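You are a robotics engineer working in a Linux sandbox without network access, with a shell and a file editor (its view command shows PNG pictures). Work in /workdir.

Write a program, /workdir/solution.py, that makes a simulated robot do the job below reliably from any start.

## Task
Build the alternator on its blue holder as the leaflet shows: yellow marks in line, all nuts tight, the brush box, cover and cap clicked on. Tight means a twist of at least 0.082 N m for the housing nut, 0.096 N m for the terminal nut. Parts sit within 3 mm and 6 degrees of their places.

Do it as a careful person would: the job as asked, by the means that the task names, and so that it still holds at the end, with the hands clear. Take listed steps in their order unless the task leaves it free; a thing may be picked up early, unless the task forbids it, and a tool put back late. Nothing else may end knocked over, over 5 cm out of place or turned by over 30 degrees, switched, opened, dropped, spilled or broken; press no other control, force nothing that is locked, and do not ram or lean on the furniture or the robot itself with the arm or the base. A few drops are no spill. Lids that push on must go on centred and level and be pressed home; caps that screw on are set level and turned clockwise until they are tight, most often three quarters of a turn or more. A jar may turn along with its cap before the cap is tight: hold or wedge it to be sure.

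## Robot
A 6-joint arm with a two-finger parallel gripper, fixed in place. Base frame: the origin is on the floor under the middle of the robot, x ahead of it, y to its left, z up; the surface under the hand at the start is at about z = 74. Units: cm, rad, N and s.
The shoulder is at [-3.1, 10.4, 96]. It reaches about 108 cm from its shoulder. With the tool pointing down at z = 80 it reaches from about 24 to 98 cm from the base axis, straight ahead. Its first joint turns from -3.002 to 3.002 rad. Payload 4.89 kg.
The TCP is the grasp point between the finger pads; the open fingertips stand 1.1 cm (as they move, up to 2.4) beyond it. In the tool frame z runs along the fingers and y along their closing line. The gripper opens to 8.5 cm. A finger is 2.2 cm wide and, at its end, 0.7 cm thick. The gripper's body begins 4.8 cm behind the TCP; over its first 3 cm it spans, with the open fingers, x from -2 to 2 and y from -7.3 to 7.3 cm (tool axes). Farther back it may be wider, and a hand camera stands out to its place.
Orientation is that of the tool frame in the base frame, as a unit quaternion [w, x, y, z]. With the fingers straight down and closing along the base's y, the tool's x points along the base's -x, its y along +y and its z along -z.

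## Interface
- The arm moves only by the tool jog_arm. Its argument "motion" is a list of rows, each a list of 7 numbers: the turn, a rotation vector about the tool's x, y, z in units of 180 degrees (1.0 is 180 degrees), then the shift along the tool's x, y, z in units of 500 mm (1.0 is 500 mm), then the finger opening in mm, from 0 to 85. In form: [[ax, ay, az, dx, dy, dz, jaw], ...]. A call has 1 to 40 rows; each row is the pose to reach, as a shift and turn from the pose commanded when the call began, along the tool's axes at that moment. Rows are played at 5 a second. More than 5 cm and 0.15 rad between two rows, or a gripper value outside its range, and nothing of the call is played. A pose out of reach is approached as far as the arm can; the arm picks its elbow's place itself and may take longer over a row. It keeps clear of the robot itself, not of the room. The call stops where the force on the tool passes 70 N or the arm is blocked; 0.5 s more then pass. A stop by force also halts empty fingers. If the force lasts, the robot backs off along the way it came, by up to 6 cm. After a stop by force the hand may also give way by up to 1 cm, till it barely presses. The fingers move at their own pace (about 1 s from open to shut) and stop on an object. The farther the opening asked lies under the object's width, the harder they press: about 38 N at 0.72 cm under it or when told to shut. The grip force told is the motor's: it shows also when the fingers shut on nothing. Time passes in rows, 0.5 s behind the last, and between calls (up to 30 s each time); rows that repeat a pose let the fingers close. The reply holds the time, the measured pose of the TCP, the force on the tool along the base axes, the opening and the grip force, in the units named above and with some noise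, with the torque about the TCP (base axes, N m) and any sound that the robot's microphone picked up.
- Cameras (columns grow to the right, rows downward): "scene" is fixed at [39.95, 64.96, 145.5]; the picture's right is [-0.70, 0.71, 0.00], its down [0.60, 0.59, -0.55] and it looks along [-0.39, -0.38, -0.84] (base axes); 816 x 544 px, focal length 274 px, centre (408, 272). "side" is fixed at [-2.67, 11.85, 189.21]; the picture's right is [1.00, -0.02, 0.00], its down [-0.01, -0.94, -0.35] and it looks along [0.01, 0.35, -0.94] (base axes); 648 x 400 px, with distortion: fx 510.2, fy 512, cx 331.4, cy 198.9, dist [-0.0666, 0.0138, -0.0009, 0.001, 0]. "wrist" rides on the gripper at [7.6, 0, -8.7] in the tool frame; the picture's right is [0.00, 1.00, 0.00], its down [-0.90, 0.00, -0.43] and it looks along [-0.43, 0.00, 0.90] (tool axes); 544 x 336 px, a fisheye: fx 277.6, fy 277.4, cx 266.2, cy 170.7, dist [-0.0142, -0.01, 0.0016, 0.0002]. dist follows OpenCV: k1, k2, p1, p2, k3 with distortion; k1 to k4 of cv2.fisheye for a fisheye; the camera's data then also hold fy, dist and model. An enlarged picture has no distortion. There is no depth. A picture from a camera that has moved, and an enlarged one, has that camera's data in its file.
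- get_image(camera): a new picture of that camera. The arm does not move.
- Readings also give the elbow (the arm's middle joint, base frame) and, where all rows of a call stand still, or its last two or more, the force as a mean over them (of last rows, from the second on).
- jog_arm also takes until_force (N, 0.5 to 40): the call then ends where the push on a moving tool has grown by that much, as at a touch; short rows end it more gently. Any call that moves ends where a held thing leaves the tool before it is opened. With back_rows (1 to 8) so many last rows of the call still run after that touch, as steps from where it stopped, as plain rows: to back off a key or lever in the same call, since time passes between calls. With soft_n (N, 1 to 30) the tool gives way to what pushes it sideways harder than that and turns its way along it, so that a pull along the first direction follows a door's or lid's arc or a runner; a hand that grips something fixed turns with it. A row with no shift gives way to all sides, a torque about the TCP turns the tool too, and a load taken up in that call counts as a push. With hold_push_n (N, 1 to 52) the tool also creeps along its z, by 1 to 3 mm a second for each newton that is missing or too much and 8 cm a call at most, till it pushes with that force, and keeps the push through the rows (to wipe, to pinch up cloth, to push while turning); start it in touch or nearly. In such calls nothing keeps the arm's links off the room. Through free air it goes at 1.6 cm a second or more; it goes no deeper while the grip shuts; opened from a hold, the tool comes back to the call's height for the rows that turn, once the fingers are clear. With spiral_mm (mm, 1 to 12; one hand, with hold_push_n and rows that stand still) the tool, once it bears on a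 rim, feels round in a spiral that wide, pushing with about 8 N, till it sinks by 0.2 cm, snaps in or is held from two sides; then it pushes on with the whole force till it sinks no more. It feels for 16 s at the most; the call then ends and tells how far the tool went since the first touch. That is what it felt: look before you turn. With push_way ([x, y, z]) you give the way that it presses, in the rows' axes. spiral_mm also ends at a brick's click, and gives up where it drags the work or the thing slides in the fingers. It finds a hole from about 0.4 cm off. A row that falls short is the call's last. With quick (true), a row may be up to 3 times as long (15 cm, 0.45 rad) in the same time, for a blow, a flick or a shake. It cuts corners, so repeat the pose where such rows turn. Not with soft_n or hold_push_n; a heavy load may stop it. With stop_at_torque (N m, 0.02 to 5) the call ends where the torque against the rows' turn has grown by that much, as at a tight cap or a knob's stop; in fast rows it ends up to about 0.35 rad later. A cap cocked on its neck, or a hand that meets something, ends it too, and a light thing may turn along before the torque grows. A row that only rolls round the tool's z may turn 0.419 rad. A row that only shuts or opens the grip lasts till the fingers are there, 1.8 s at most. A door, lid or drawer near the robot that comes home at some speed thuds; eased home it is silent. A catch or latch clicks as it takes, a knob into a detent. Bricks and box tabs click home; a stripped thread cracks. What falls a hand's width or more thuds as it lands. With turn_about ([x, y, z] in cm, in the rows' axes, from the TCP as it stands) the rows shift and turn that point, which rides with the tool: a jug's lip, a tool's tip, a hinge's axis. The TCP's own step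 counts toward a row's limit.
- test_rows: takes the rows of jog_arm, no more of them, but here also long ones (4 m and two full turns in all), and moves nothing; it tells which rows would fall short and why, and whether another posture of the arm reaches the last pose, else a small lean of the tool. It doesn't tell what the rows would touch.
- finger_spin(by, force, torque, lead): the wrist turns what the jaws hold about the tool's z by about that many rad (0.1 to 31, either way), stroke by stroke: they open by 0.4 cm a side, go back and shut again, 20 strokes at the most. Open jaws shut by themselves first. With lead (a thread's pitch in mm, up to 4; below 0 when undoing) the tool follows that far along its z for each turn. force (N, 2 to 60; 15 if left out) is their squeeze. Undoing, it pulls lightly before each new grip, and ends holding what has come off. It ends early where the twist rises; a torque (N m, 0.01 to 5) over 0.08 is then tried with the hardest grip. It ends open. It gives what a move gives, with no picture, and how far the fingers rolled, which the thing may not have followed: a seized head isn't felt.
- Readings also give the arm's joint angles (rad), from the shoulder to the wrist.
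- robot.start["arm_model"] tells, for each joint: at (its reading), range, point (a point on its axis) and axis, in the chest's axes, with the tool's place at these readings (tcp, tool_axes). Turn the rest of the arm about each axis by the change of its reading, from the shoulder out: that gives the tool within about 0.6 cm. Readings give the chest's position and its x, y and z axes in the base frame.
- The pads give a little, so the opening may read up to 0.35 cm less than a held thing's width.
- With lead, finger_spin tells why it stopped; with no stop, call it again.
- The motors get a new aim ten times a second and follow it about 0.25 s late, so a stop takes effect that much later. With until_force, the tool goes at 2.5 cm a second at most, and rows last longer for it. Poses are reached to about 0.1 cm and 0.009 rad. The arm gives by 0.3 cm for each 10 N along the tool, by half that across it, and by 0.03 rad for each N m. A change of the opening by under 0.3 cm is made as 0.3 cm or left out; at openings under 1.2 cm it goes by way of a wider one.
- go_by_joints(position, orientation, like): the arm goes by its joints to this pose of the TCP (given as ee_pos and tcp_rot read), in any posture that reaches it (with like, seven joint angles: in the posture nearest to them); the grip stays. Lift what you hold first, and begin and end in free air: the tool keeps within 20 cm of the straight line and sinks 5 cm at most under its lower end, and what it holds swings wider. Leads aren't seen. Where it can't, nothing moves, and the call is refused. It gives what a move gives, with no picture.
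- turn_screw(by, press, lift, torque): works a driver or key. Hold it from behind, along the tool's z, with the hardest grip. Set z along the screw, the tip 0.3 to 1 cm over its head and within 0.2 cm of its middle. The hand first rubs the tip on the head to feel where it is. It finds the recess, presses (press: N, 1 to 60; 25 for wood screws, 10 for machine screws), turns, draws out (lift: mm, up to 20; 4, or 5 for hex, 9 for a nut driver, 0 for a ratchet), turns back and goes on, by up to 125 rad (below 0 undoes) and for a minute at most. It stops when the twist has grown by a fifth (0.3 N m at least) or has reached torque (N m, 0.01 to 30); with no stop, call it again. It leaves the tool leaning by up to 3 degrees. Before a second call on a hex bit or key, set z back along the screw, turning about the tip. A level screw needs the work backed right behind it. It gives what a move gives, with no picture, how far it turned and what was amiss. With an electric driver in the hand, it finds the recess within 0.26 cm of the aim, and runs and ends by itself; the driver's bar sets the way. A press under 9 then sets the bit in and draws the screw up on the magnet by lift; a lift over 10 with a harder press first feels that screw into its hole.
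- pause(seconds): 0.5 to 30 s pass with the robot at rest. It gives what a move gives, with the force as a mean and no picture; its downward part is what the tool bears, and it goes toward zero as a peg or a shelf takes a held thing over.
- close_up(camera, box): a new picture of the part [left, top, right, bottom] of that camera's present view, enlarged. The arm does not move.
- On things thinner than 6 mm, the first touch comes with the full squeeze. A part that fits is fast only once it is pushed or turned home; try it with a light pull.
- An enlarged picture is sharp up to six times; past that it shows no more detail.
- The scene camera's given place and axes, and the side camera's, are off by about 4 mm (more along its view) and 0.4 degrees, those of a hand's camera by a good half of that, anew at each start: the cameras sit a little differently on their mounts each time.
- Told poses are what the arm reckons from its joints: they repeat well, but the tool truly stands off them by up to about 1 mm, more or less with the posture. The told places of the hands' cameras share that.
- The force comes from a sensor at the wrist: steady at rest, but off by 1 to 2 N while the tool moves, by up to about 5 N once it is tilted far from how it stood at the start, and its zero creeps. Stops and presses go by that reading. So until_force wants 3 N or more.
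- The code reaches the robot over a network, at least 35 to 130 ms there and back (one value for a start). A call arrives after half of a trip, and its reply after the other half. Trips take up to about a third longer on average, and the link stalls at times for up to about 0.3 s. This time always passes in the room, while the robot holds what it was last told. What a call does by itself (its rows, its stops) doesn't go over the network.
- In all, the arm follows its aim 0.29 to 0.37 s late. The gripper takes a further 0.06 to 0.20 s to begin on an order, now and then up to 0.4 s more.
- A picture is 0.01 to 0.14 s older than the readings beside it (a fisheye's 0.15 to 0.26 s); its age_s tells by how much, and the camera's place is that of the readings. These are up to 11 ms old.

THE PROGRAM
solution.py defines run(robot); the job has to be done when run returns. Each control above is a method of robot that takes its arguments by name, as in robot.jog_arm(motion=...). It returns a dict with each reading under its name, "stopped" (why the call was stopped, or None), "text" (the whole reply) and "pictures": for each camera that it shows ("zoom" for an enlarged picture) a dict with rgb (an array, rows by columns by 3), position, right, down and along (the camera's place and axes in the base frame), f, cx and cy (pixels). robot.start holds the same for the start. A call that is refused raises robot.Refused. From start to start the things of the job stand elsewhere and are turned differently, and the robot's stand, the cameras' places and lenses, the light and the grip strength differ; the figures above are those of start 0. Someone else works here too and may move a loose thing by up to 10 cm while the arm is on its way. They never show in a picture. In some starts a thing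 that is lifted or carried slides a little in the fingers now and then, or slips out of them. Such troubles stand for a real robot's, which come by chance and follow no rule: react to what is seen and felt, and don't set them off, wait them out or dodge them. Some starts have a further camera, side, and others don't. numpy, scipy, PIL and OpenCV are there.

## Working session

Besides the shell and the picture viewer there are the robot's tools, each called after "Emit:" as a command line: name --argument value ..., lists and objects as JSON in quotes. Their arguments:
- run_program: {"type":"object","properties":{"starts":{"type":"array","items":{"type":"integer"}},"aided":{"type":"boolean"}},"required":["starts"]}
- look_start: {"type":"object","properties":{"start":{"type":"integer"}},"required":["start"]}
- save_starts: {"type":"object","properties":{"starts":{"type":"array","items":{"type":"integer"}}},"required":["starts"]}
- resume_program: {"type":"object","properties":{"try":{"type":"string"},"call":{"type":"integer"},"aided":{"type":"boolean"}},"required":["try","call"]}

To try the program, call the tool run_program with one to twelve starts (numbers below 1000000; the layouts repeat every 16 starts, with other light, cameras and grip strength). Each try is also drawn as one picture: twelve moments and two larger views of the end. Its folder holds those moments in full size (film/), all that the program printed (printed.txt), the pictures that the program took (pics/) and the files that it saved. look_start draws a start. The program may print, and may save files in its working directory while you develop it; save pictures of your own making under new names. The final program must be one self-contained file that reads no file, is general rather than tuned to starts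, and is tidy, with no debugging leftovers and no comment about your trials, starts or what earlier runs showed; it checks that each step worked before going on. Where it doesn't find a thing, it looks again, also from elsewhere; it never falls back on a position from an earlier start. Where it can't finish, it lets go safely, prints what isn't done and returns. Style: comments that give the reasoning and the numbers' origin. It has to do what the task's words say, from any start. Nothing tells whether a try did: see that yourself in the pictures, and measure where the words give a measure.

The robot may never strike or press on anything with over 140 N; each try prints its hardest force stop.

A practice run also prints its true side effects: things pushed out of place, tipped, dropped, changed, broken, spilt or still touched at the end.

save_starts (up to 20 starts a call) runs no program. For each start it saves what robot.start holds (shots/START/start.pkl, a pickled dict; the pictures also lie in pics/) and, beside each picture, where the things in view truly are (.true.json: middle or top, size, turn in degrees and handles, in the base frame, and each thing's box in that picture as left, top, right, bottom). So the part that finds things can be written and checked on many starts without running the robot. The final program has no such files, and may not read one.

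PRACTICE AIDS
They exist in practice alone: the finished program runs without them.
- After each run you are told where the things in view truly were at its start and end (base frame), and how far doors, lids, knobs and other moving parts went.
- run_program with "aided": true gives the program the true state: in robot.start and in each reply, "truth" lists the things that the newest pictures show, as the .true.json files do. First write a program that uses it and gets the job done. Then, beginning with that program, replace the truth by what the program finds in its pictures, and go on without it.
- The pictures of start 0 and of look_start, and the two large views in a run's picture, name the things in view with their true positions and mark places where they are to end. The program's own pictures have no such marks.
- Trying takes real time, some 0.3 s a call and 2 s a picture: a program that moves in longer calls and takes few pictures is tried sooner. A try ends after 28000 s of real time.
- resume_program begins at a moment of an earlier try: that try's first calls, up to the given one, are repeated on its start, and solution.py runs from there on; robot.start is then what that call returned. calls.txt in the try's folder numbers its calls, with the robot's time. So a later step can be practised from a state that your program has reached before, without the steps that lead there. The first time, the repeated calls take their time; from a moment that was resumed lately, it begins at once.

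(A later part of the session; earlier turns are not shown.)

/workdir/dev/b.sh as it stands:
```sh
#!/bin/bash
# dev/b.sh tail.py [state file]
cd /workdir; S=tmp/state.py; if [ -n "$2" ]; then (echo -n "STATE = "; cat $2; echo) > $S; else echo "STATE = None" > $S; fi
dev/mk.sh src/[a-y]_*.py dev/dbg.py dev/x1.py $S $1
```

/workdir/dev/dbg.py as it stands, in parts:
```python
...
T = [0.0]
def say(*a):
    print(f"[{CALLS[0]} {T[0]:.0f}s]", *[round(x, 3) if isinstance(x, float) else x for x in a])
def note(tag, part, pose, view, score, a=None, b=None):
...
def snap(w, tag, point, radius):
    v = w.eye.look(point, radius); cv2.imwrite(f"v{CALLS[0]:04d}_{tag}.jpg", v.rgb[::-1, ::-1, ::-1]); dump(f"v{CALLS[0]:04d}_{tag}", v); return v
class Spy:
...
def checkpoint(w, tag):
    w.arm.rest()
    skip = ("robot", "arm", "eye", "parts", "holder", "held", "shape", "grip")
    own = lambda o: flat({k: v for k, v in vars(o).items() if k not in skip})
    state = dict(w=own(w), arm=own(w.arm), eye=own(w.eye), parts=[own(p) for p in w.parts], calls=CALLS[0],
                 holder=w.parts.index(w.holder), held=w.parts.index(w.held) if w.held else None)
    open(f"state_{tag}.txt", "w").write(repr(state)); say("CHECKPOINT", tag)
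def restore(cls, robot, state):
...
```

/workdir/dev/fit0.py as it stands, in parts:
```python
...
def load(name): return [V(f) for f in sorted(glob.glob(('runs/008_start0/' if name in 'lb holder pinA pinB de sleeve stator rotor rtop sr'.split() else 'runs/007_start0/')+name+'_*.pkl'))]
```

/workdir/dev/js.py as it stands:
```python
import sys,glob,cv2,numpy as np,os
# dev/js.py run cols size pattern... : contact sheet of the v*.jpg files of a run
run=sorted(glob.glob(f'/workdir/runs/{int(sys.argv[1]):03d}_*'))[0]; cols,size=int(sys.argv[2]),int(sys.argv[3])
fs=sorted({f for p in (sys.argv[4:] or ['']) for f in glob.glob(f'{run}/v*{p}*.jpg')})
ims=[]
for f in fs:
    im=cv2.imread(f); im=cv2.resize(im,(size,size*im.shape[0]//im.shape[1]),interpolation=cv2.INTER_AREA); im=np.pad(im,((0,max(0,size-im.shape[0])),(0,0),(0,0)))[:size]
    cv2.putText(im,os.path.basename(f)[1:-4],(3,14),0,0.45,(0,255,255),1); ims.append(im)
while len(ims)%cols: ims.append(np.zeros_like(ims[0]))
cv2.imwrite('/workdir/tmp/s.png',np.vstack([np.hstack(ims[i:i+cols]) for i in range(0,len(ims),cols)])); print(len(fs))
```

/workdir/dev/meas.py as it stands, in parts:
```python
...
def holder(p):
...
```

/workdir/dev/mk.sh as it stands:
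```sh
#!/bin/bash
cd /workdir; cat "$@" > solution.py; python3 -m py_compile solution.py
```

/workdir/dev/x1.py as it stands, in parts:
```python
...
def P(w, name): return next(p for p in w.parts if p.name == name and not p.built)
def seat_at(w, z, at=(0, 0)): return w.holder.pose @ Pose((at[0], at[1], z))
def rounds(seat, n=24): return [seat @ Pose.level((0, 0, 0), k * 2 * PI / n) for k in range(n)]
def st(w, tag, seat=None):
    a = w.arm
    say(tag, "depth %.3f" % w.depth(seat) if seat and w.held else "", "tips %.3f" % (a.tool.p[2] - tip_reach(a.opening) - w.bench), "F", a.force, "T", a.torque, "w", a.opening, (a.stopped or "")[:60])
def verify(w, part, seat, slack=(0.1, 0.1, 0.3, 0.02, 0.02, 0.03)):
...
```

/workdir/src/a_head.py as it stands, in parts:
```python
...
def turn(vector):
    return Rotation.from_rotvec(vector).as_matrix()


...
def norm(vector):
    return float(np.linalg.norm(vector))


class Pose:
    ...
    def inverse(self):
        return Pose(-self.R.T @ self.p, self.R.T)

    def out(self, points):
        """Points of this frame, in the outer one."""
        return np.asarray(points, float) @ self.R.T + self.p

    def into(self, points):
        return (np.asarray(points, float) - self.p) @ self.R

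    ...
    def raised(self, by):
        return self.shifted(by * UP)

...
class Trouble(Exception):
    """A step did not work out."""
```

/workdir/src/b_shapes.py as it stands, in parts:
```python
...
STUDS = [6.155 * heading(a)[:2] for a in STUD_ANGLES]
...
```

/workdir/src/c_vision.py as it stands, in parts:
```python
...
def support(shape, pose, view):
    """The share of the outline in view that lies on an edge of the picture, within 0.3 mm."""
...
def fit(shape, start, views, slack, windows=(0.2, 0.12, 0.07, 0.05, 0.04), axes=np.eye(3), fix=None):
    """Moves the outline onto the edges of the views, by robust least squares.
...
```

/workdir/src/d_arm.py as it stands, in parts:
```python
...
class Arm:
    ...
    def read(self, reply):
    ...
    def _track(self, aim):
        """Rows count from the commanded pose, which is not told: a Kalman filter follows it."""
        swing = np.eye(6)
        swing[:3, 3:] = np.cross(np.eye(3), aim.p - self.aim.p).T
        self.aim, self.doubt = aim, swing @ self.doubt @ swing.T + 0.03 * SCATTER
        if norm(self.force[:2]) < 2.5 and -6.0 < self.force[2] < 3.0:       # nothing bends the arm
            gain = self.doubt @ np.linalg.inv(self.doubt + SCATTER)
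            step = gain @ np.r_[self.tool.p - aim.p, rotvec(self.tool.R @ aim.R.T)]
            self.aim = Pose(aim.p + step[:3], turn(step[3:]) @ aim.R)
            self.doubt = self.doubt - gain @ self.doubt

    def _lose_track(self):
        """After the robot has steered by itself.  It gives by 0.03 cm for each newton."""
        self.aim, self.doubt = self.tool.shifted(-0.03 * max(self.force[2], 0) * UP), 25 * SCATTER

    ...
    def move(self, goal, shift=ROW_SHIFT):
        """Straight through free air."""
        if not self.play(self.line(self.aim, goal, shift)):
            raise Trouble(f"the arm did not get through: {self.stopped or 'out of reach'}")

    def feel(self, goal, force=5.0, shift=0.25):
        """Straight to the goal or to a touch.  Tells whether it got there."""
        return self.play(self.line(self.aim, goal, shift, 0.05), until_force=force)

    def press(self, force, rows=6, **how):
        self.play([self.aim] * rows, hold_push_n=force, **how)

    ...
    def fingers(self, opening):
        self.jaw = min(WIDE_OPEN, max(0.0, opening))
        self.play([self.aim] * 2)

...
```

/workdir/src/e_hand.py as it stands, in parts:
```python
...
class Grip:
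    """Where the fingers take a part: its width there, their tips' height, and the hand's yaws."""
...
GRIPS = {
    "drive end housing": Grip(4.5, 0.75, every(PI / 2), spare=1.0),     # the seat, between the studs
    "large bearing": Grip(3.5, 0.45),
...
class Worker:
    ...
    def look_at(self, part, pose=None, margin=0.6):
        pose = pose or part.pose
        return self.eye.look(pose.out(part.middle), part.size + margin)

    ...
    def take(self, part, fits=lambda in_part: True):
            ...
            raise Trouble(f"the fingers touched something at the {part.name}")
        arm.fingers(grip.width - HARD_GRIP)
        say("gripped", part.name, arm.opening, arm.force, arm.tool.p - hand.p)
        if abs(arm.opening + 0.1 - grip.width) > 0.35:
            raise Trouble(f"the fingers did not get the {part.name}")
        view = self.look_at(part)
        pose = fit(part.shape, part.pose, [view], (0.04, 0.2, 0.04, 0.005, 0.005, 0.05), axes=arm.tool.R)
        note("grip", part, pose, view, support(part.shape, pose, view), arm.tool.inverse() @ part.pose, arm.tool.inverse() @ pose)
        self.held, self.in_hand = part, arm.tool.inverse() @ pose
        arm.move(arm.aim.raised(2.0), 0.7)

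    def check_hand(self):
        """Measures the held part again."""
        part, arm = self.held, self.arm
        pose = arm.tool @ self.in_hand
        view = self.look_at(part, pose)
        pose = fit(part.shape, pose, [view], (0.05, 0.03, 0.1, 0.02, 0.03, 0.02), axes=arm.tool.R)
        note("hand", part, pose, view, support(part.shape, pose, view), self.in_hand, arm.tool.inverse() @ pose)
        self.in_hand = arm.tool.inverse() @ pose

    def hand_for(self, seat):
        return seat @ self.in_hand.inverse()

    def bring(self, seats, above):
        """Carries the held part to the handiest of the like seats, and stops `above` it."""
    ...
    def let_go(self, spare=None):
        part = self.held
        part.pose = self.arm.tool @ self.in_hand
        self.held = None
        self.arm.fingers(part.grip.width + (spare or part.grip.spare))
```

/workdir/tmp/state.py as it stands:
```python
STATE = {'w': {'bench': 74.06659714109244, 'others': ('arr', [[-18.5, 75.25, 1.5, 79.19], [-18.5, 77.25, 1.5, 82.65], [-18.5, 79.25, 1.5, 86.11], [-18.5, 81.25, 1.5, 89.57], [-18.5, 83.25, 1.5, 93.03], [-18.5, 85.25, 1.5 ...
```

```bash
cd /workdir && cat > tmp/c1.py <<'EOF'
import pickle,glob,numpy as np
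np.set_printoptions(suppress=True,precision=3,linewidth=150)
for f in sorted(glob.glob('runs/013_start0/v*.pk'))[:24]:
    d=pickle.load(open(f,'rb')); tp,tR=d['tool']; cp,cR=d['told']; pp,pR=d['pose']; kp,kR=d['camera']
    print(f[17:35], tR.T@(cp-tp), 'right',tR.T@cR[:,0], 'part-cam',tR.T@(pp-kp), 'incam', kR.T@(pp-kp), d['centre'], d['f'])
EOF
python3 tmp/c1.py | tr -s ' '
```

```text
0020_look_rotor.pk [ 7.608 0.021 -8.623] right [-0.002 1. 0.002] part-cam [-3.364 -0.152 31.299] incam [ -0.159 -10.405 29.71 ] [272.6 530.5] 793.6
0024_grip_rotor.pk [ 7.587 -0.012 -8.652] right [-0.002 1. 0.002] part-cam [-7.447 -0.101 20.984] incam [-0.121 -2.257 22.151] [271. 133.9] 549.5
0027_hand_rotor.pk [ 7.605 -0.002 -8.652] right [-0.002 1. 0.001] part-cam [-7.517 -0.13 20.992] incam [-0.167 -2.197 22.188] [275.3 134.5] 553.3
0030_hand_rotor.pk [ 7.554 -0.014 -8.652] right [-0.001 1. -0.003] part-cam [-7.607 -0.1 20.944] incam [-0.233 -2.124 22.18 ] [273.8 136.4] 550.3
0033_hand_rotor.pk [ 7.535 0.021 -8.656] right [-0.001 1. -0.002] part-cam [-7.571 -0.116 20.969] incam [-0.219 -2.12 22.192] [271. 133.9] 549.5
0036_hand_rotor.pk [ 7.599 0.004 -8.647] right [-0.001 1. 0.003] part-cam [-7.611 -0.146 20.986] incam [-0.164 -2.147 22.22 ] [271. 133.9] 549.5
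0042_look_stator.p [ 7.6 -0.016 -8.633] right [-0.001 1. 0.002] part-cam [-3.609 -0.037 22.779] incam [-0.05 -6.541 22.116] [270.8 500. ] 715.6
0046_grip_stator.p [ 7.602 -0.006 -8.65 ] right [-0. 1. 0.002] part-cam [-7.376 -4.47 13.027] incam [-4.514 1.055 14.919] [505.6 139.8] 445.6
0049_hand_stator.p [ 7.593 0.015 -8.662] right [-0.001 1. 0.002] part-cam [-7.38 -4.468 13.069] incam [-4.509 1.037 14.96 ] [503.6 142.2] 449.0
0052_hand_stator.p [ 7.552 -0.03 -8.641] right [-0.001 1. -0.001] part-cam [-7.394 -4.405 13.084] incam [-4.482 1.029 14.971] [503.6 142.2] 449.0
0055_hand_stator.p [ 7.554 0.026 -8.661] right [-0.002 1. -0.001] part-cam [-7.363 -4.425 13.122] incam [-4.5 1.036 14.989] [503.3 140.5] 452.4
0058_hand_stator.p [ 7.59 0.026 -8.664] right [-0.003 1. 0.003] part-cam [-7.376 -4.463 13.099] incam [-4.475 1.018 14.994] [501.4 143.5] 451.9
0065_look_driveend [ 7.579 -0.024 -8.622] right [-0.001 1. 0.001] part-cam [-5.425 0.182 32.369] incam [ 0.13 -9.072 31.542] [272.4 466.7] 634.2
0070_grip_driveend [ 7.617 -0.062 -8.642] right [-0.001 1. 0.001] part-cam [-7.436 -0.131 11.522] incam [-0.175 1.735 13.603] [293. 134.5] 229.3
0073_hand_driveend [ 7.605 -0.013 -8.652] right [-0.001 1. 0.001] part-cam [-7.43 -0.131 11.514] incam [-0.184 1.735 13.592] [294.1 135.1] 228.2
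0077_hand_driveend [ 7.564 -0.047 -8.648] right [-0.002 1. -0.001] part-cam [-7.392 -0.105 11.522] incam [-0.171 1.723 13.58 ] [291.8 135.1] 228.4
0080_hand_driveend [ 7.535 0.015 -8.641] right [-0.003 1. -0.003] part-cam [-7.289 -0.209 11.654] incam [-0.285 1.602 13.651] [293. 134.1] 229.3
0084_hand_driveend [ 7.578 -0.017 -8.646] right [-0.001 1. 0.001] part-cam [-7.372 -0.128 11.906] incam [-0.176 1.546 13.917] [292.9 135.6] 231.3
0091_look_slipring [ 7.589 -0. -8.653] right [-0.002 1. 0.001] part-cam [-4.972 -0.184 31.2 ] incam [-0.201 -8.878 30.32 ] [273.9 463.8] 640.6
0095_grip_slipring [ 7.598 0.02 -8.656] right [-0.002 1. 0.002] part-cam [-7.479 -0.161 14.653] incam [-0.195 0.482 16.445] [272.2 140. ] 298.1
0098_hand_slipring [ 7.607 -0.031 -8.656] right [-0.002 1. 0.002] part-cam [-7.479 -0.17 14.646] incam [-0.194 0.483 16.438] [272.2 139.4] 298.1
0101_hand_slipring [ 7.53 -0.011 -8.643] right [-0.003 1. -0.002] part-cam [-7.487 -0.138 14.638] incam [-0.212 0.475 16.434] [273.4 140.2] 296.9
0104_hand_slipring [ 7.515 0.024 -8.646] right [-0.002 1. -0.003] part-cam [-7.464 -0.105 14.66 ] incam [-0.198 0.484 16.443] [273.4 137.8] 299.4
0107_hand_slipring [ 7.588 0.004 -8.65 ] right [-0.001 1. 0.001] part-cam [-7.521 -0.149 14.639] incam [-0.198 0.48 16.451] [269.9 137.4] 300.7
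```

View /workdir/tmp/s.png

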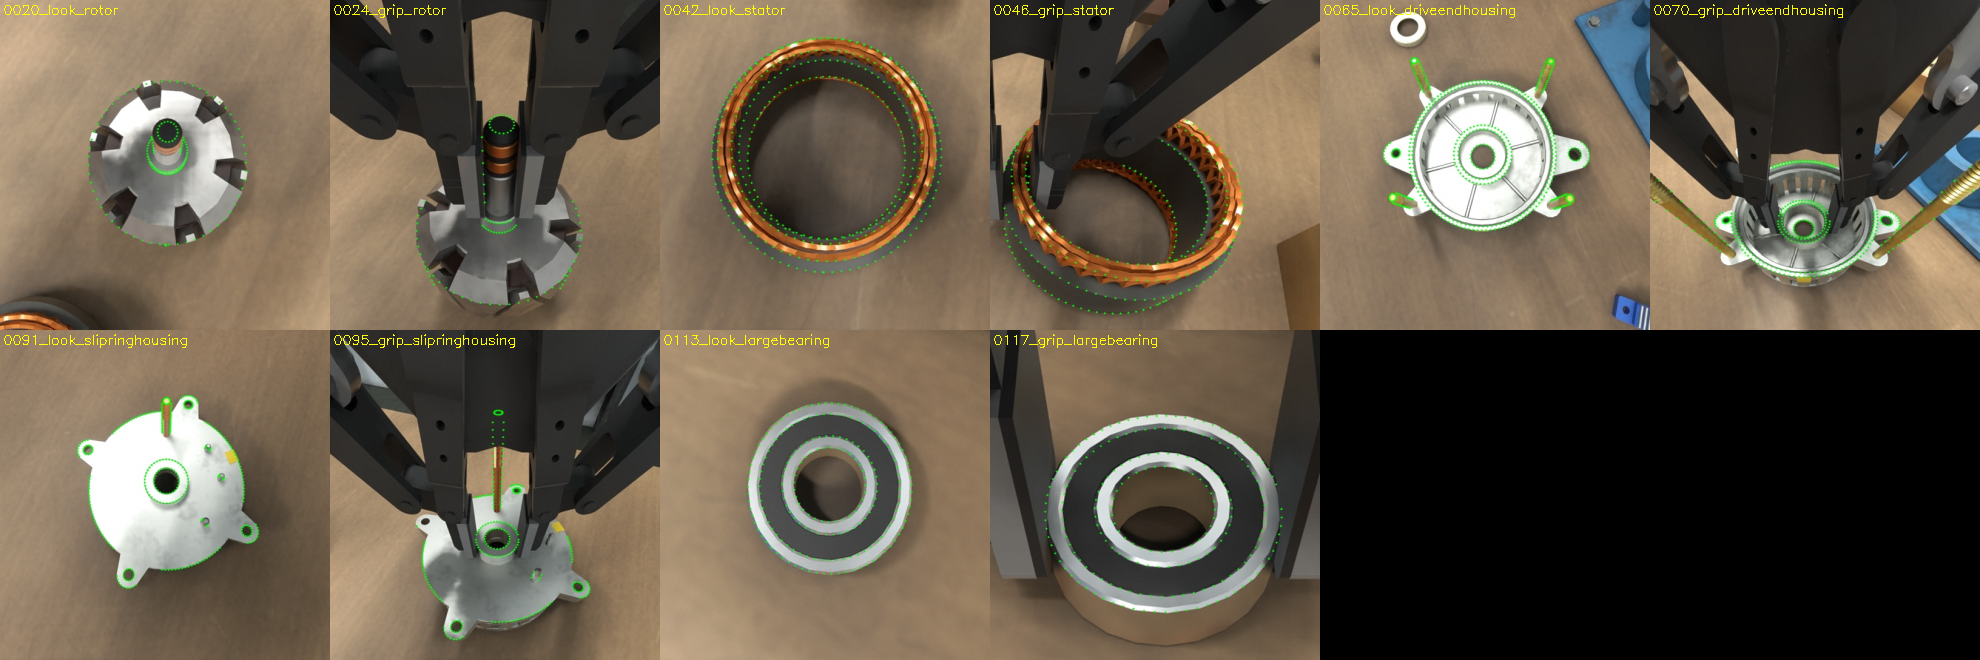

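```bash
cd /workdir
python3 - <<'EOF'
p='src/d_arm.py'; s=open(p).read()
s=s.replace("-6.0 < self.force[2] < 3.0:       #","self.force[2] < 3.0:      #")
open(p,'w').write(s)
p='src/e_hand.py'; s=open(p).read()
s=s.replace('''        self.held, self.in_hand = part, arm.tool.inverse() @ pose
        arm.move''','''        self.held = part
        self.note_hold(pose, view)
        arm.move''')
a=s.index("    def check_hand("); b=s.index("    def hand_for(")
s=s[:a]+'''    def note_hold(self, pose, view):
        self.in_hand, self.in_camera = self.arm.tool.inverse() @ pose, view.camera.inverse() @ pose
        self.held_support = support(self.held.shape, pose, view)

    def check_hand(self):
        """Looks whether the held part has slid, and measures it anew if so."""
        shape, tool = self.held.shape, self.arm.tool
        view = self.look_at(self.held, tool @ self.in_hand, margin=1.0)
        pose = old = view.camera @ self.in_camera
        score = support(shape, pose, view)
        if score < 0.85 * self.held_support:
            # Between the pads it can only sink, shift along them and swing; a round grip may also turn.
            for sunk in np.arange(0.0, 1.3, 0.2):
                slid = fit(shape, old.raised(-sunk), [view], (0.08, 0.02, 0.2, 0.005, 0.04, 0.04), axes=tool.R)
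                if support(shape, slid, view) > score + 0.03:
                    pose, score = slid, support(shape, slid, view)
        note("hand", self.held, pose, view, score, tool.inverse() @ old, tool.inverse() @ pose)
        if score < 0.6 * self.held_support:
            raise Trouble(f"the {self.held.name} no longer sits in the fingers")
        self.note_hold(pose, view)
        return norm(pose.p - old.p)

'''+s[b:]
s=s.replace('Grip(4.5, 0.75,','Grip(4.5, 0.65,')
open(p,'w').write(s)
EOF
cat >> dev/x1.py <<'EOF'
def take(w, p, **kw):
    for _ in range(3):
        try: return w.take(p, **kw)
        except Trouble as e:
            say("TROUBLE", e); w.held = None; w.arm.fingers(w.arm.opening + 1.8); w.arm.move(w.arm.aim.raised(2))
    raise Trouble("gave up")
EOF
cat > dev/r1.py <<'EOF'
def run(robot):
    robot = Spy(robot); w = restore(Worker, robot, STATE); a = w.arm; a._lose_track()
    p = P(w, "drive end housing"); take(w, p)
    seat = w.bring([seat_at(w, 3.52)], 3.0); st(w, "over", seat)
    a.feel(w.hand_for(seat).raised(-0.6), 6); st(w, "down", seat)
    a.press(15); st(w, "pressed", seat); print(a.text)
    w.let_go(); st(w, "open")
    verify(w, p, seat)
    checkpoint(w, "de")
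    p = P(w, "large bearing"); take(w, p)
    seat = w.bring(rounds(seat_at(w, 3.52 + 0.4)), 2.0); st(w, "over", seat)
    a.feel(w.hand_for(seat), 6); st(w, "down", seat)
    a.press(10); st(w, "pressed", seat)
    w.let_go(); st(w, "open")
    snap(w, "lb", seat.p, 3)
    a.move(a.aim.raised(1.5)); a.fingers(0.8)
    a.feel(a.aim.raised(-3), 5); st(w, "touch")
    a.press(25); st(w, "pressed"); 
    a.move(a.aim.raised(3.0))
    verify(w, p, seat)
    checkpoint(w, "lb")
    p = P(w, "stator"); take(w, p)
    seat = w.bring(rounds(seat_at(w, 5.5), 4), 8.5); st(w, "over", seat)
    a.feel(w.hand_for(seat).raised(1.0), 6, 0.4); st(w, "down1", seat)
    a.feel(w.hand_for(seat).raised(-0.6), 8); st(w, "down", seat)
    a.press(12); st(w, "pressed", seat)
    w.let_go(); st(w, "open")
    verify(w, p, seat)
    checkpoint(w, "stator")
    p = P(w, "rotor"); take(w, p)
    seat = w.bring(rounds(seat_at(w, 1.6)), 9); st(w, "over", seat)
    a.feel(w.hand_for(seat).raised(-1.0), 6, 0.3); st(w, "down", seat)
    a.press(15); st(w, "pressed", seat)
    w.let_go(); st(w, "open")
    verify(w, p, p.pose)
    checkpoint(w, "rotor")
EOF
dev/b.sh dev/r1.py runs/010_start0/state_cal.txt
```

```text
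(no output)
```

Emit:
resume_program --try "010_start0" --call 17 --aided true

```text
start 0: the program ran to its end; ended at 184 s after 98 calls; force stops 0; side effects: none; picture: runs/014_start0/film.png
truly, at the start (base frame, cm): drive end housing middle [1.6, 38.5, 78.9], turned 67.0 degrees; large bearing middle [8.3, 68.2, 74.5], turned 77.0 degrees; wound stator middle [-17.7, 52.4, 76.2], turned 0.0 degrees; small rotor middle [-31.0, 52.9, 80.9], turned -44.0 degrees; small bearing middle [33.8, 35.9, 74.4], turned 52.0 degrees; bearing sleeve middle [-11.9, 36.3, 74.5], turned 49.0 degrees; slip ring housing middle [-37.2, 73.3, 79.0], turned -137.0 degrees; small rectifier middle [28.1, 54.9, 75.0], turned -149.0 degrees; blue regulator middle [15.6, 44.1, 75.0], turned 48.0 degrees; terminal bush middle [12.7, 58.7, 75.2], turned -32.0 degrees; housing nut middle [17.0, 33.1, 74.5], turned 56.0 degrees; housing nut middle [15.8, 50.9, 74.5], turned 43.0 degrees; housing nut middle [35.4, 74.1, 74.5], turned -45.0 degrees; housing nut middle [25.9, 47.2, 74.5], turned -178.0 degrees; brush box middle [37.9, 61.5, 75.0], turned -144.0 degrees; end cover middle [32.4, 83.1, 76.3], turned 171.0 degrees
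truly, at the end (base frame, cm): drive end housing middle [2.8, 56.7, 82.5], turned 0.0 degrees; large bearing middle [2.5, 56.7, 78.6], turned 77.0 degrees; wound stator middle [2.6, 56.7, 81.8], turned 0.0 degrees; small rotor middle [2.5, 56.8, 81.9], turned -75.0 degrees; small bearing middle [33.8, 35.9, 74.4], turned 52.0 degrees; bearing sleeve middle [-11.9, 36.3, 74.5], turned 49.0 degrees; slip ring housing middle [-37.2, 73.3, 79.0], turned -137.0 degrees; small rectifier middle [28.1, 54.9, 75.0], turned -149.0 degrees; blue regulator middle [15.6, 44.1, 75.0], turned 48.0 degrees; terminal bush middle [12.7, 58.7, 75.2], turned -32.0 degrees; housing nut middle [17.0, 33.1, 74.5], turned 56.0 degrees; housing nut middle [15.8, 50.9, 74.5], turned 43.0 degrees; housing nut middle [35.4, 74.1, 74.5], turned -45.0 degrees; housing nut middle [25.9, 47.2, 74.5], turned -178.0 degrees; brush box middle [37.9, 61.5, 75.0], turned -144.0 degrees; end cover middle [32.4, 83.1, 76.3], turned 171.0 degrees
 row 7: the force on the tool changed by as much a
[62 100s] pressed  tips 5.085 F [ 1.12 -4.55 22.  ] T [-0.11  0.02  0.03] w 0.87 
[69 108s] ver0 large bearing [ 2.465 56.714 78.104] 0.003 tilt 0.014 sup 0.93 
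[69 108s] ver1 large bearing [ 2.465 56.714 78.104] 0.003 tilt 0.014 sup 0.90 
[69 108s]   in holder frame [-0.048 -0.037  4.037]
[70 109s] CHECKPOINT lb
[73 113s] look stator [-17.7    52.49   74.074] 0.0 tilt 0.000 sup 0.81 
[76 120s] gripped stator 1.28 [-0.16 -0.5  -0.07] [-0.03   0.036 -0.053]
[77 120s] grip stator [-17.691  52.512  74.07 ] 0.0 tilt 0.001 sup 0.77 d=[-0.004 -0.023  0.004] r=[ 0.001 -0.001 -0.   ]
[81 126s] hand stator [ 2.554 56.696 88.976] 0.005 tilt 0.004 sup 0.79 d=[ 0.    -0.002  0.081] r=[-0.002  0.001 -0.   ]
[82 127s] over depth 8.529 tips 15.954 F [ 0.2  0.3 -6. ] T [-0.24  0.14  0.02] w 1.28 
[83 132s] down1 depth 0.989 tips 8.414 F [ 0.1  0.2 -5.7] T [-0.25  0.15  0.  ] w 1.28 
[84 134s] down depth 0.048 tips 7.434 F [ 0.3 -0.3 -5.6] T [-0.2   0.16  0.02] w 1.28 stopped in row 7: the force on the tool changed by as much a
[85 136s] pressed depth 0.035 tips 7.424 F [ 0.28 -2.66  5.72] T [0.01 0.19 0.1 ] w 1.28 
[86 137s] open  tips 7.486 F [ 0.31 -0.13 -0.93] T [0.01 0.01 0.01] w 2.64 
[92 143s] ver0 stator [ 2.514 56.801 79.59 ] 0.003 tilt 0.005 sup 0.79 
[92 143s] ver1 stator [ 2.514 56.801 79.59 ] 0.003 tilt 0.005 sup 0.66 
[92 143s]   in holder frame [-0.002  0.052  5.523]
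[93 145s] CHECKPOINT stator
[96 150s] look rotor [-30.982  52.949  74.114] -0.055 tilt 0.000 sup 0.70 
[99 157s] gripped rotor 1.16 [-0.05 -0.68 -0.32] [-0.008  0.031 -0.004]
[100 157s] grip rotor [-30.96   52.967  74.092] -0.001 tilt 0.002 sup 0.64 d=[ 0.023 -0.018  0.022] r=[-0.001 -0.001  0.001]
[104 164s] hand rotor [ 2.41  56.824 84.338] -0.524 tilt 0.015 sup 0.69 d=[-0.116 -0.021  1.243] r=[ 0.002 -0.013  0.001]
[105 165s] over depth 8.951 tips 21.703 F [ -0.3  -0.2 -10.1] T [ 0.02 -0.04  0.01] w 1.16 
[106 173s] down depth -0.549 tips 12.203 F [ 0.1  0.2 -9. ] T [0.08 0.   0.  ] w 1.16 stopped in row 34: the force on the tool changed by as much 
[107 175s] pressed depth -0.559 tips 12.193 F [-0.02 -2.27  3.69] T [-0.09  0.04  0.  ] w 1.16 
[108 177s] open  tips 12.306 F [ 0.1  -0.43 -1.86] T [0.03 0.   0.  ] w 3.25 
[114 183s] ver0 rotor [ 2.436 56.846 75.159] -0.533 tilt 0.009 sup 0.63 
[114 183s] ver1 rotor [ 2.436 56.846 75.159] -0.533 tilt 0.009 sup 0.76 
[114 183s]   in holder frame [-0.07   0.089  1.092]
[115 184s] CHECKPOINT rotor
```

```bash
cd /workdir && cat runs/014_start0/printed.txt | tr -s ' ' | head -60; python3 dev/js.py 14 5 380 ver _lb
```

```text
[21 36s] look drive end housing [ 1.514 38.316 74.063] 1.172 tilt 0.000 sup 0.91 
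[25 47s] gripped drive end housing 4.47 [ 0.08 -0.39 0.62] [-0.044 0.014 0.006]
[26 47s] grip drive end housing [ 1.536 38.32 74.098] 1.171 tilt 0.003 sup 0.89 d=[ 0.018 -0.013 -0.035] r=[ 0.001 -0.003 0.001]
[31 53s] hand drive end housing [ 2.465 56.788 81.554] 0.006 tilt 0.007 sup 0.94 d=[0. 0. 0.] r=[0. 0. 0.]
[32 54s] over depth 2.987 tips 7.168 F [ 0.1 0.1 -2.3] T [-0.02 0.01 0.02] w 4.47 
[33 58s] down depth 0.067 tips 4.248 F [ 0.3 -0.2 -2.9] T [0.04 0.03 0.03] w 4.47 stopped in row 15: the force on the tool changed by as much 
[34 60s] pressed depth 0.047 tips 4.228 F [-0.08 -4.14 12.15] T [-0.11 -0.11 -0.03] w 4.47 
time: 59.8
ee_pos: [2.54, 56.81, 80.49]
tcp_rot: [-0.004, 0.708, -0.706, -0.003]
ft_force: [-0.3, -4.4, 13.5]
mean force: [-0.08, -4.14, 12.15]
wrist_torque: [-0.11, -0.11, -0.03]
grip_width: 4.47
finger_force: 37.3
joint angles: [1.395, 0.468, 0.0, 1.95, 2.424, 1.571, -0.178]
elbow: [8.71, 19.01, 133.91]
joints allow a turn about the tool's z of: [3.142, -2.793]
chest position: [0.01, -0.04, 96.0]
chest axes: [[1.0, 0.0, 0.0], [0.0, 1.0, 0.0004], [0.0, -0.0004, 1.0]]
[35 62s] open tips 4.430 F [ 0.32 -0.2 -0.94] T [0.03 0.04 0.01] w 5.57 
[41 68s] ver0 drive end housing [ 2.514 56.791 77.702] 0.007 tilt 0.001 sup 0.91 
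[41 68s] ver1 drive end housing [ 2.514 56.791 77.702] 0.007 tilt 0.001 sup 0.93 
[41 68s] in holder frame [0.002 0.038 3.636]
[42 70s] CHECKPOINT de
[45 74s] look large bearing [ 8.301 68.221 74.01 ] 0.0 tilt 0.000 sup 0.90 
[48 81s] gripped large bearing 3.48 [ 0.59 0.02 -0.09] [ 0.049 0.029 -0.072]
[49 81s] grip large bearing [ 8.355 68.245 74.022] 0.0 tilt 0.005 sup 0.90 d=[ 0.006 -0.059 -0.012] r=[-0.001 -0.005 -0. ]
[53 86s] hand large bearing [ 2.492 56.8 80.94 ] 0.0 tilt 0.005 sup 0.87 d=[0. 0. 0.] r=[0. 0. 0.]
[54 88s] over depth 1.933 tips 6.219 F [ 0.1 -0.5 -0.2] T [0.09 0.01 0.03] w 3.48 
[55 89s] down depth 1.263 tips 5.549 F [ 1.1 -0.1 0.6] T [0.03 0.1 0.01] w 3.48 stopped in row 5: the force on the tool changed by as much a
[56 91s] pressed depth 1.124 tips 5.409 F [ 1.72 -1.63 7.74] T [-0.23 0.48 0.03] w 3.48 
[57 93s] open tips 5.580 F [ 2.65 0.47 -0.6 ] T [-0.04 0.18 0. ] w 4.73 
[61 98s] touch tips 5.145 F [ 1. -0.6 1.1] T [0.06 0.12 0.04] w 0.87 stopped in row 7: the force on the tool changed by as much a
[62 100s] pressed tips 5.085 F [ 1.12 -4.55 22. ] T [-0.11 0.02 0.03] w 0.87 
[69 108s] ver0 large bearing [ 2.465 56.714 78.104] 0.003 tilt 0.014 sup 0.93 
[69 108s] ver1 large bearing [ 2.465 56.714 78.104] 0.003 tilt 0.014 sup 0.90 
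[69 108s] in holder frame [-0.048 -0.037 4.037]
[70 109s] CHECKPOINT lb
[73 113s] look stator [-17.7 52.49 74.074] 0.0 tilt 0.000 sup 0.81 
[76 120s] gripped stator 1.28 [-0.16 -0.5 -0.07] [-0.03 0.036 -0.053]
[77 120s] grip stator [-17.691 52.512 74.07 ] 0.0 tilt 0.001 sup 0.77 d=[-0.004 -0.023 0.004] r=[ 0.001 -0.001 -0. ]
[81 126s] hand stator [ 2.554 56.696 88.976] 0.005 tilt 0.004 sup 0.79 d=[ 0. -0.002 0.081] r=[-0.002 0.001 -0. ]
[82 127s] over depth 8.529 tips 15.954 F [ 0.2 0.3 -6. ] T [-0.24 0.14 0.02] w 1.28 
[83 132s] down1 depth 0.989 tips 8.414 F [ 0.1 0.2 -5.7] T [-0.25 0.15 0. ] w 1.28 
[84 134s] down depth 0.048 tips 7.434 F [ 0.3 -0.3 -5.6] T [-0.2 0.16 0.02] w 1.28 stopped in row 7: the force on the tool changed by as much a
[85 136s] pressed depth 0.035 tips 7.424 F [ 0.28 -2.66 5.72] T [0.01 0.19 0.1 ] w 1.28 
[86 137s] open tips 7.486 F [ 0.31 -0.13 -0.93] T [0.01 0.01 0.01] w 2.64 
[92 143s] ver0 stator [ 2.514 56.801 79.59 ] 0.003 tilt 0.005 sup 0.79 
[92 143s] ver1 stator [ 2.514 56.801 79.59 ] 0.003 tilt 0.005 sup 0.66 
[92 143s] in holder frame [-0.002 0.052 5.523]
[93 145s] CHECKPOINT stator
[96 150s] look rotor [-30.982 52.949 74.114] -0.055 tilt 0.000 sup 0.70 
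[99 157s] gripped rotor 1.16 [-0.05 -0.68 -0.32] [-0.008 0.031 -0.004]
[100 157s] grip rotor [-30.96 52.967 74.092] -0.001 tilt 0.002 sup 0.64 d=[ 0.023 -0.018 0.022] r=[-0.001 -0.001 0.001]
[104 164s] hand rotor [ 2.41 56.824 84.338] -0.524 tilt 0.015 sup 0.69 d=[-0.116 -0.021 1.243] r=[ 0.002 -0.013 0.001]
[105 165s] over depth 8.951 tips 21.703 F [ -0.3 -0.2 -10.1] T [ 0.02 -0.04 0.01] w 1.16 
[106 173s] down depth -0.549 tips 12.203 F [ 0.1 0.2 -9. ] T [0.08 0. 0. ] w 1.16 stopped in row 34: the force on the tool changed by as much 
[107 175s] pressed depth -0.559 tips 12.193 F [-0.02 -2.27 3.69] T [-0.09 0.04 0. ] w 1.16 
[108 177s] open tips 12.306 F [ 0.1 -0.43 -1.86] T [0.03 0. 0. ] w 3.25 
9
```

View /workdir/tmp/s.png

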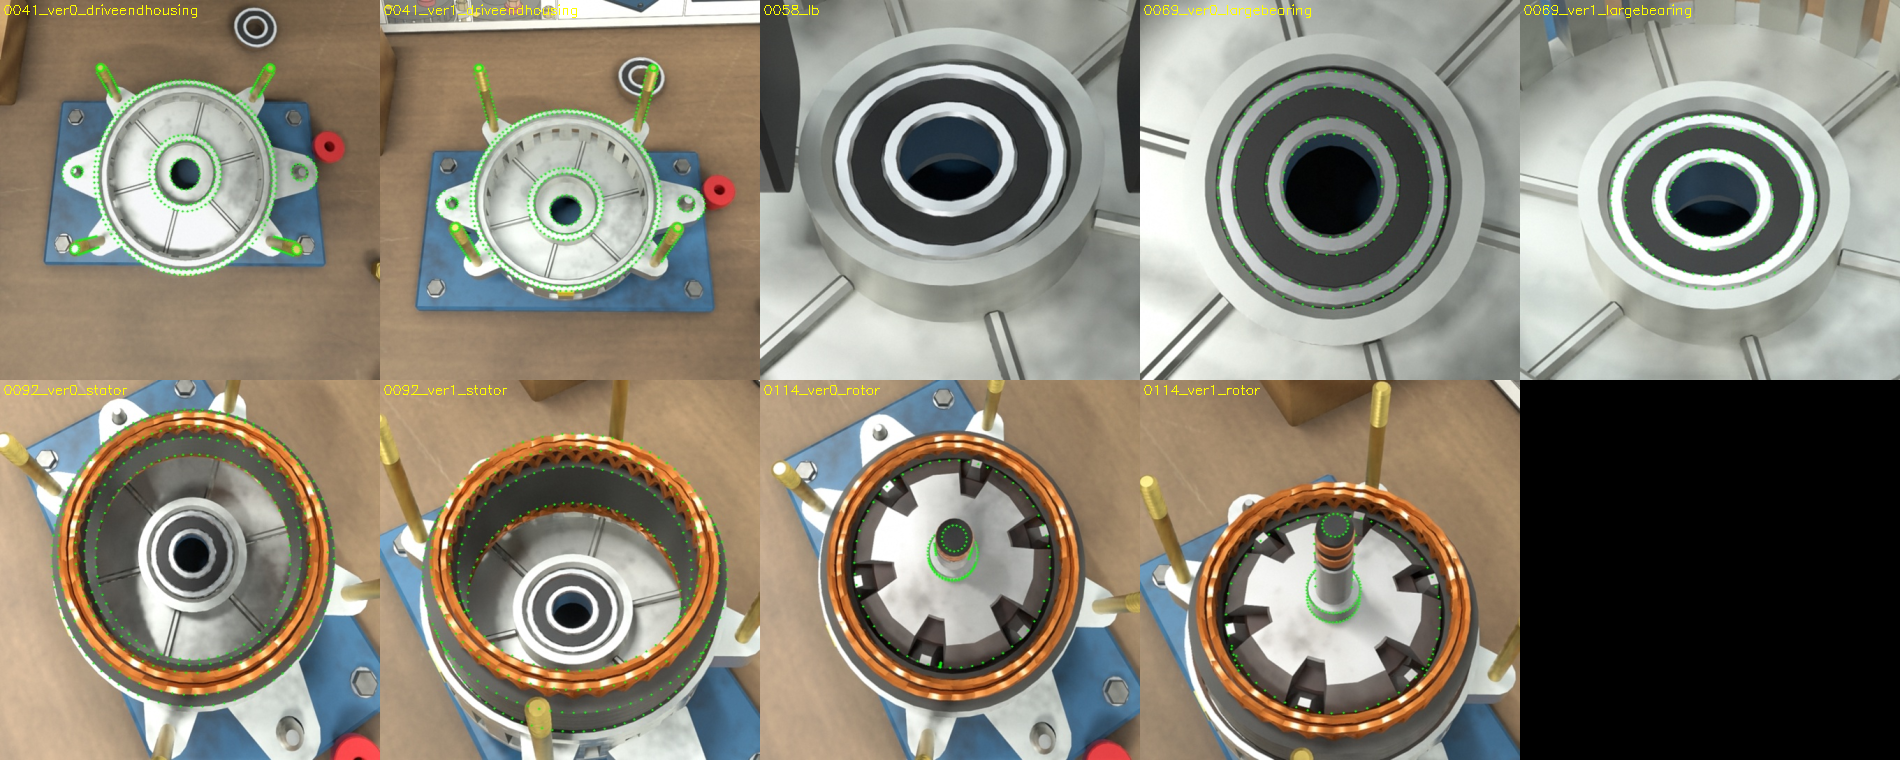

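```bash
cd /workdir
cat >> dev/x1.py <<'EOF'
def B(w, name): return next(p for p in w.parts if p.name == name and p.built)
def tell(a): print("   TEXT", [l for l in a.text.split("\n") if not l.startswith(("time", "ee_pos", "tcp_rot", "ft_force", "mean force", "wrist_torque", "grip_width", "joint", "elbow", "chest"))])
EOF
cat > dev/r1.py <<'EOF'
def run(robot):
    robot = Spy(robot); w = restore(Worker, robot, STATE); a = w.arm
    top = B(w, "rotor").pose.out([0, 0, 12]); at = w.holder.pose.into(top)[:2]; say("rotor top", at)
    p = P(w, "small bearing"); take(w, p)
    seat = w.bring(rounds(seat_at(w, 10.56, at)), 5.0); st(w, "over", seat)
    a.feel(w.hand_for(seat).raised(-0.5), 6); st(w, "down", seat)
    a.press(12, spiral_mm=3); st(w, "pressed", seat); tell(a)
    w.let_go(); st(w, "open")
    verify(w, p, p.pose)
    checkpoint(w, "sb")
    at = w.holder.pose.into(p.pose.p)[:2]
    p = P(w, "sleeve"); take(w, p)
    seat = w.bring(rounds(seat_at(w, 10.56, at)), 5.0); st(w, "over", seat)
    a.feel(w.hand_for(seat).raised(-0.5), 6); st(w, "down", seat)
    a.press(12, spiral_mm=3); st(w, "pressed", seat); tell(a)
    w.let_go(); st(w, "open")
    verify(w, p, p.pose)
    checkpoint(w, "sleeve")
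    p = P(w, "slip ring housing"); take(w, p)
    seat = w.bring([seat_at(w, 8.55)], 7.0); st(w, "over", seat)
    a.feel(w.hand_for(seat).raised(-0.6), 6, 0.3); st(w, "down", seat)
    a.press(20, spiral_mm=3); st(w, "pressed", seat); tell(a)
    w.let_go(); st(w, "open")
    verify(w, p, p.pose)
    snap(w, "stud", p.pose.out([*STUDS[2], 4.2]), 1.5)
    checkpoint(w, "sr")
EOF
dev/b.sh dev/r1.py runs/014_start0/state_rotor.txt
```

```text
(no output)
```

Emit:
resume_program --try "014_start0" --call 115 --aided true

```text
start 0: the program ran to its end; ended at 333 s after 73 calls; force stops 0; side effects: none; picture: runs/015_start0/film.png
truly, at the start (base frame, cm): drive end housing middle [1.6, 38.5, 78.9], turned 67.0 degrees; large bearing middle [8.3, 68.2, 74.5], turned 77.0 degrees; wound stator middle [-17.7, 52.4, 76.2], turned 0.0 degrees; small rotor middle [-31.0, 52.9, 80.9], turned -44.0 degrees; small bearing middle [33.8, 35.9, 74.4], turned 52.0 degrees; bearing sleeve middle [-11.9, 36.3, 74.5], turned 49.0 degrees; slip ring housing middle [-37.2, 73.3, 79.0], turned -137.0 degrees; small rectifier middle [28.1, 54.9, 75.0], turned -149.0 degrees; blue regulator middle [15.6, 44.1, 75.0], turned 48.0 degrees; terminal bush middle [12.7, 58.7, 75.2], turned -32.0 degrees; housing nut middle [17.0, 33.1, 74.5], turned 56.0 degrees; housing nut middle [15.8, 50.9, 74.5], turned 43.0 degrees; housing nut middle [35.4, 74.1, 74.5], turned -45.0 degrees; housing nut middle [25.9, 47.2, 74.5], turned -178.0 degrees; brush box middle [37.9, 61.5, 75.0], turned -144.0 degrees; end cover middle [32.4, 83.1, 76.3], turned 171.0 degrees
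truly, at the end (base frame, cm): drive end housing middle [2.8, 56.7, 82.5], turned 0.0 degrees; large bearing middle [2.6, 56.7, 78.6], turned 77.0 degrees; wound stator middle [2.6, 56.6, 81.8], turned 0.0 degrees; small rotor middle [2.6, 56.7, 81.9], turned -64.0 degrees; small bearing middle [2.6, 56.7, 85.0], turned 105.0 degrees; bearing sleeve middle [2.6, 56.7, 85.0], turned 38.0 degrees; slip ring housing middle [2.6, 56.6, 87.5], turned 0.0 degrees; small rectifier middle [28.1, 54.9, 75.0], turned -149.0 degrees; blue regulator middle [15.6, 44.1, 75.0], turned 48.0 degrees; terminal bush middle [12.7, 58.7, 75.2], turned -32.0 degrees; housing nut middle [17.0, 33.1, 74.5], turned 56.0 degrees; housing nut middle [35.4, 74.1, 74.5], turned -45.0 degrees; housing nut middle [25.9, 47.2, 74.5], turned -178.0 degrees; brush box middle [37.9, 61.5, 75.0], turned -144.0 degrees; end cover middle [32.4, 83.1, 76.3], turned 171.0 degrees; terminal nut middle [19.8, 53.9, 74.4], turned 24.0 degrees
frame [-0.02   0.082 10.464]
[140 235s] CHECKPOINT sb
[144 240s] look sleeve [-11.937  36.324  74.043] 0.0 tilt 0.000 sup 1.00 
[148 247s] gripped sleeve 3.28 [-0.01  0.19  0.42] [-0.003  0.006 -0.046]
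[149 247s] grip sleeve [-11.946  36.316  74.036] 0.001 tilt 0.005 sup 0.97 d=[-0.007  0.01   0.007] r=[ 0.001 -0.005 -0.001]
[154 253s] hand sleeve [ 2.502 56.828 90.575] -0.255 tilt 0.002 sup 0.90 d=[0. 0. 0.] r=[0. 0. 0.]
[155 254s] over depth 4.938 tips 15.669 F [ 0.7  0.  -0.2] T [0.  0.1 0. ] w 3.28 
[156 259s] down depth -0.022 tips 10.709 F [ 0.3  0.5 -0.4] T [-0.12  0.02  0.01] w 3.28 stopped in row 22: the force on the tool changed by as much 
[157 276s] pressed depth 0.008 tips 10.739 F [ 0.22 -1.25  7.44] T [-0.15 -0.12  0.  ] w 3.28 
   TEXT ['finger_force: 37.2', 'the tool went since the first touch: [-0.19, 0.09, 0.02]']
[158 278s] open  tips 10.888 F [ 1.06 -0.14 -0.38] T [-0.01  0.07  0.01] w 4.47 
[164 284s] ver0 sleeve [ 2.516 56.816 84.635] -0.271 tilt 0.014 sup 0.95 
[164 284s] ver1 sleeve [ 2.516 56.816 84.635] -0.271 tilt 0.014 sup 0.76 
[164 284s]   in holder frame [-0.01   0.076 10.568]
[165 285s] CHECKPOINT sleeve
[168 292s] look slip ring housing [-37.233  73.329  74.007] -2.392 tilt 0.000 sup 0.97 
[171 298s] gripped slip ring housing 2.96 [ 0.19 -0.1   0.34] [-0.017  0.001 -0.016]
[172 298s] grip slip ring housing [-37.231  73.348  74.035] -2.392 tilt 0.001 sup 0.86 d=[ 0.008 -0.017 -0.027] r=[ 0.001 -0.    -0.   ]
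[176 308s] hand slip ring housing [ 2.581 56.819 90.514] 0.003 tilt 0.007 sup 0.87 d=[0. 0. 0.] r=[0. 0. 0.]
[177 310s] over depth 7.028 tips 19.280 F [-0.1  0.3 -2.7] T [-0.03 -0.03  0.01] w 2.96 
[178 316s] down depth -0.122 tips 12.130 F [ 0.4  0.1 -2.6] T [-0.03  0.02  0.02] w 2.96 stopped in row 26: the force on the tool changed by as much 
[179 323s] pressed depth -0.210 tips 12.040 F [ 0.02 -0.15  6.12] T [-0.08  0.01  0.  ] w 2.96 stopped in row 6: it sank and bears again, or is held from t
   TEXT ['finger_force: 32.4', 'the tool went since the first touch: [0.17, -0.14, -0.07]', 'stopped in row 6: it sank and bears again, or is held from two sides; the commanded pose is now the measured one']
[180 325s] open  tips 12.177 F [ 0.17 -0.1  -0.78] T [0.01 0.03 0.01] w 4.12 
[186 331s] ver0 slip ring housing [ 2.617 56.723 82.447] 0.002 tilt 0.008 sup 0.85 
[186 331s] ver1 slip ring housing [ 2.617 56.723 82.447] 0.002 tilt 0.008 sup 0.81 
[186 331s]   in holder frame [ 0.095 -0.021  8.381]
[188 332s] CHECKPOINT sr
```

```bash
cd /workdir && cat runs/015_start0/printed.txt | tr -s ' ' | head -24; python3 dev/js.py 15 5 380 ver stud grip
```

```text
[115 0s] rotor top [0.001 0.052]
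[119 189s] look small bearing [33.792 35.926 73.976] 0.0 tilt 0.000 sup 0.91 
[123 196s] gripped small bearing 2.75 [-1.63 -0.6 5.64] [ 0.188 -0.116 -0.122]
[124 196s] grip small bearing [33.951 35.974 74.004] -0.006 tilt 0.004 sup 0.96 d=[-0.004 -0.167 -0.026] r=[ 0.001 -0.004 0.006]
[129 203s] hand small bearing [ 2.486 56.907 89.816] 0.789 tilt 0.010 sup 0.95 d=[0. 0. 0.] r=[0. 0. 0.]
[130 204s] over depth 4.610 tips 15.193 F [-0.1 -0.2 -0.1] T [ 0.02 -0.01 0.02] w 2.75 
[131 209s] down depth -0.060 tips 10.523 F [-0.2 -0.3 -0.1] T [ 0.02 -0.04 0.01] w 2.75 stopped in row 22: the force on the tool changed by as much 
[132 226s] pressed depth -0.030 tips 10.553 F [-0.02 -0.8 7.29] T [-0.08 -0.08 0.01] w 2.75 
 TEXT ['finger_force: 37.1', 'the tool went since the first touch: [-0.19, 0.07, 0.0]']
[133 228s] open tips 10.647 F [ 0.55 -0.09 -0.65] T [ 0.01 -0.01 -0.01] w 3.97 
[139 234s] ver0 small bearing [ 2.507 56.822 84.531] 0.769 tilt 0.009 sup 0.63 
[139 234s] ver1 small bearing [ 2.507 56.822 84.531] 0.769 tilt 0.009 sup 0.76 
[139 234s] in holder frame [-0.02 0.082 10.464]
[140 235s] CHECKPOINT sb
[144 240s] look sleeve [-11.937 36.324 74.043] 0.0 tilt 0.000 sup 1.00 
[148 247s] gripped sleeve 3.28 [-0.01 0.19 0.42] [-0.003 0.006 -0.046]
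[149 247s] grip sleeve [-11.946 36.316 74.036] 0.001 tilt 0.005 sup 0.97 d=[-0.007 0.01 0.007] r=[ 0.001 -0.005 -0.001]
[154 253s] hand sleeve [ 2.502 56.828 90.575] -0.255 tilt 0.002 sup 0.90 d=[0. 0. 0.] r=[0. 0. 0.]
[155 254s] over depth 4.938 tips 15.669 F [ 0.7 0. -0.2] T [0. 0.1 0. ] w 3.28 
[156 259s] down depth -0.022 tips 10.709 F [ 0.3 0.5 -0.4] T [-0.12 0.02 0.01] w 3.28 stopped in row 22: the force on the tool changed by as much 
[157 276s] pressed depth 0.008 tips 10.739 F [ 0.22 -1.25 7.44] T [-0.15 -0.12 0. ] w 3.28 
 TEXT ['finger_force: 37.2', 'the tool went since the first touch: [-0.19, 0.09, 0.02]']
[158 278s] open tips 10.888 F [ 1.06 -0.14 -0.38] T [-0.01 0.07 0.01] w 4.47 
[164 284s] ver0 sleeve [ 2.516 56.816 84.635] -0.271 tilt 0.014 sup 0.95 
10
```

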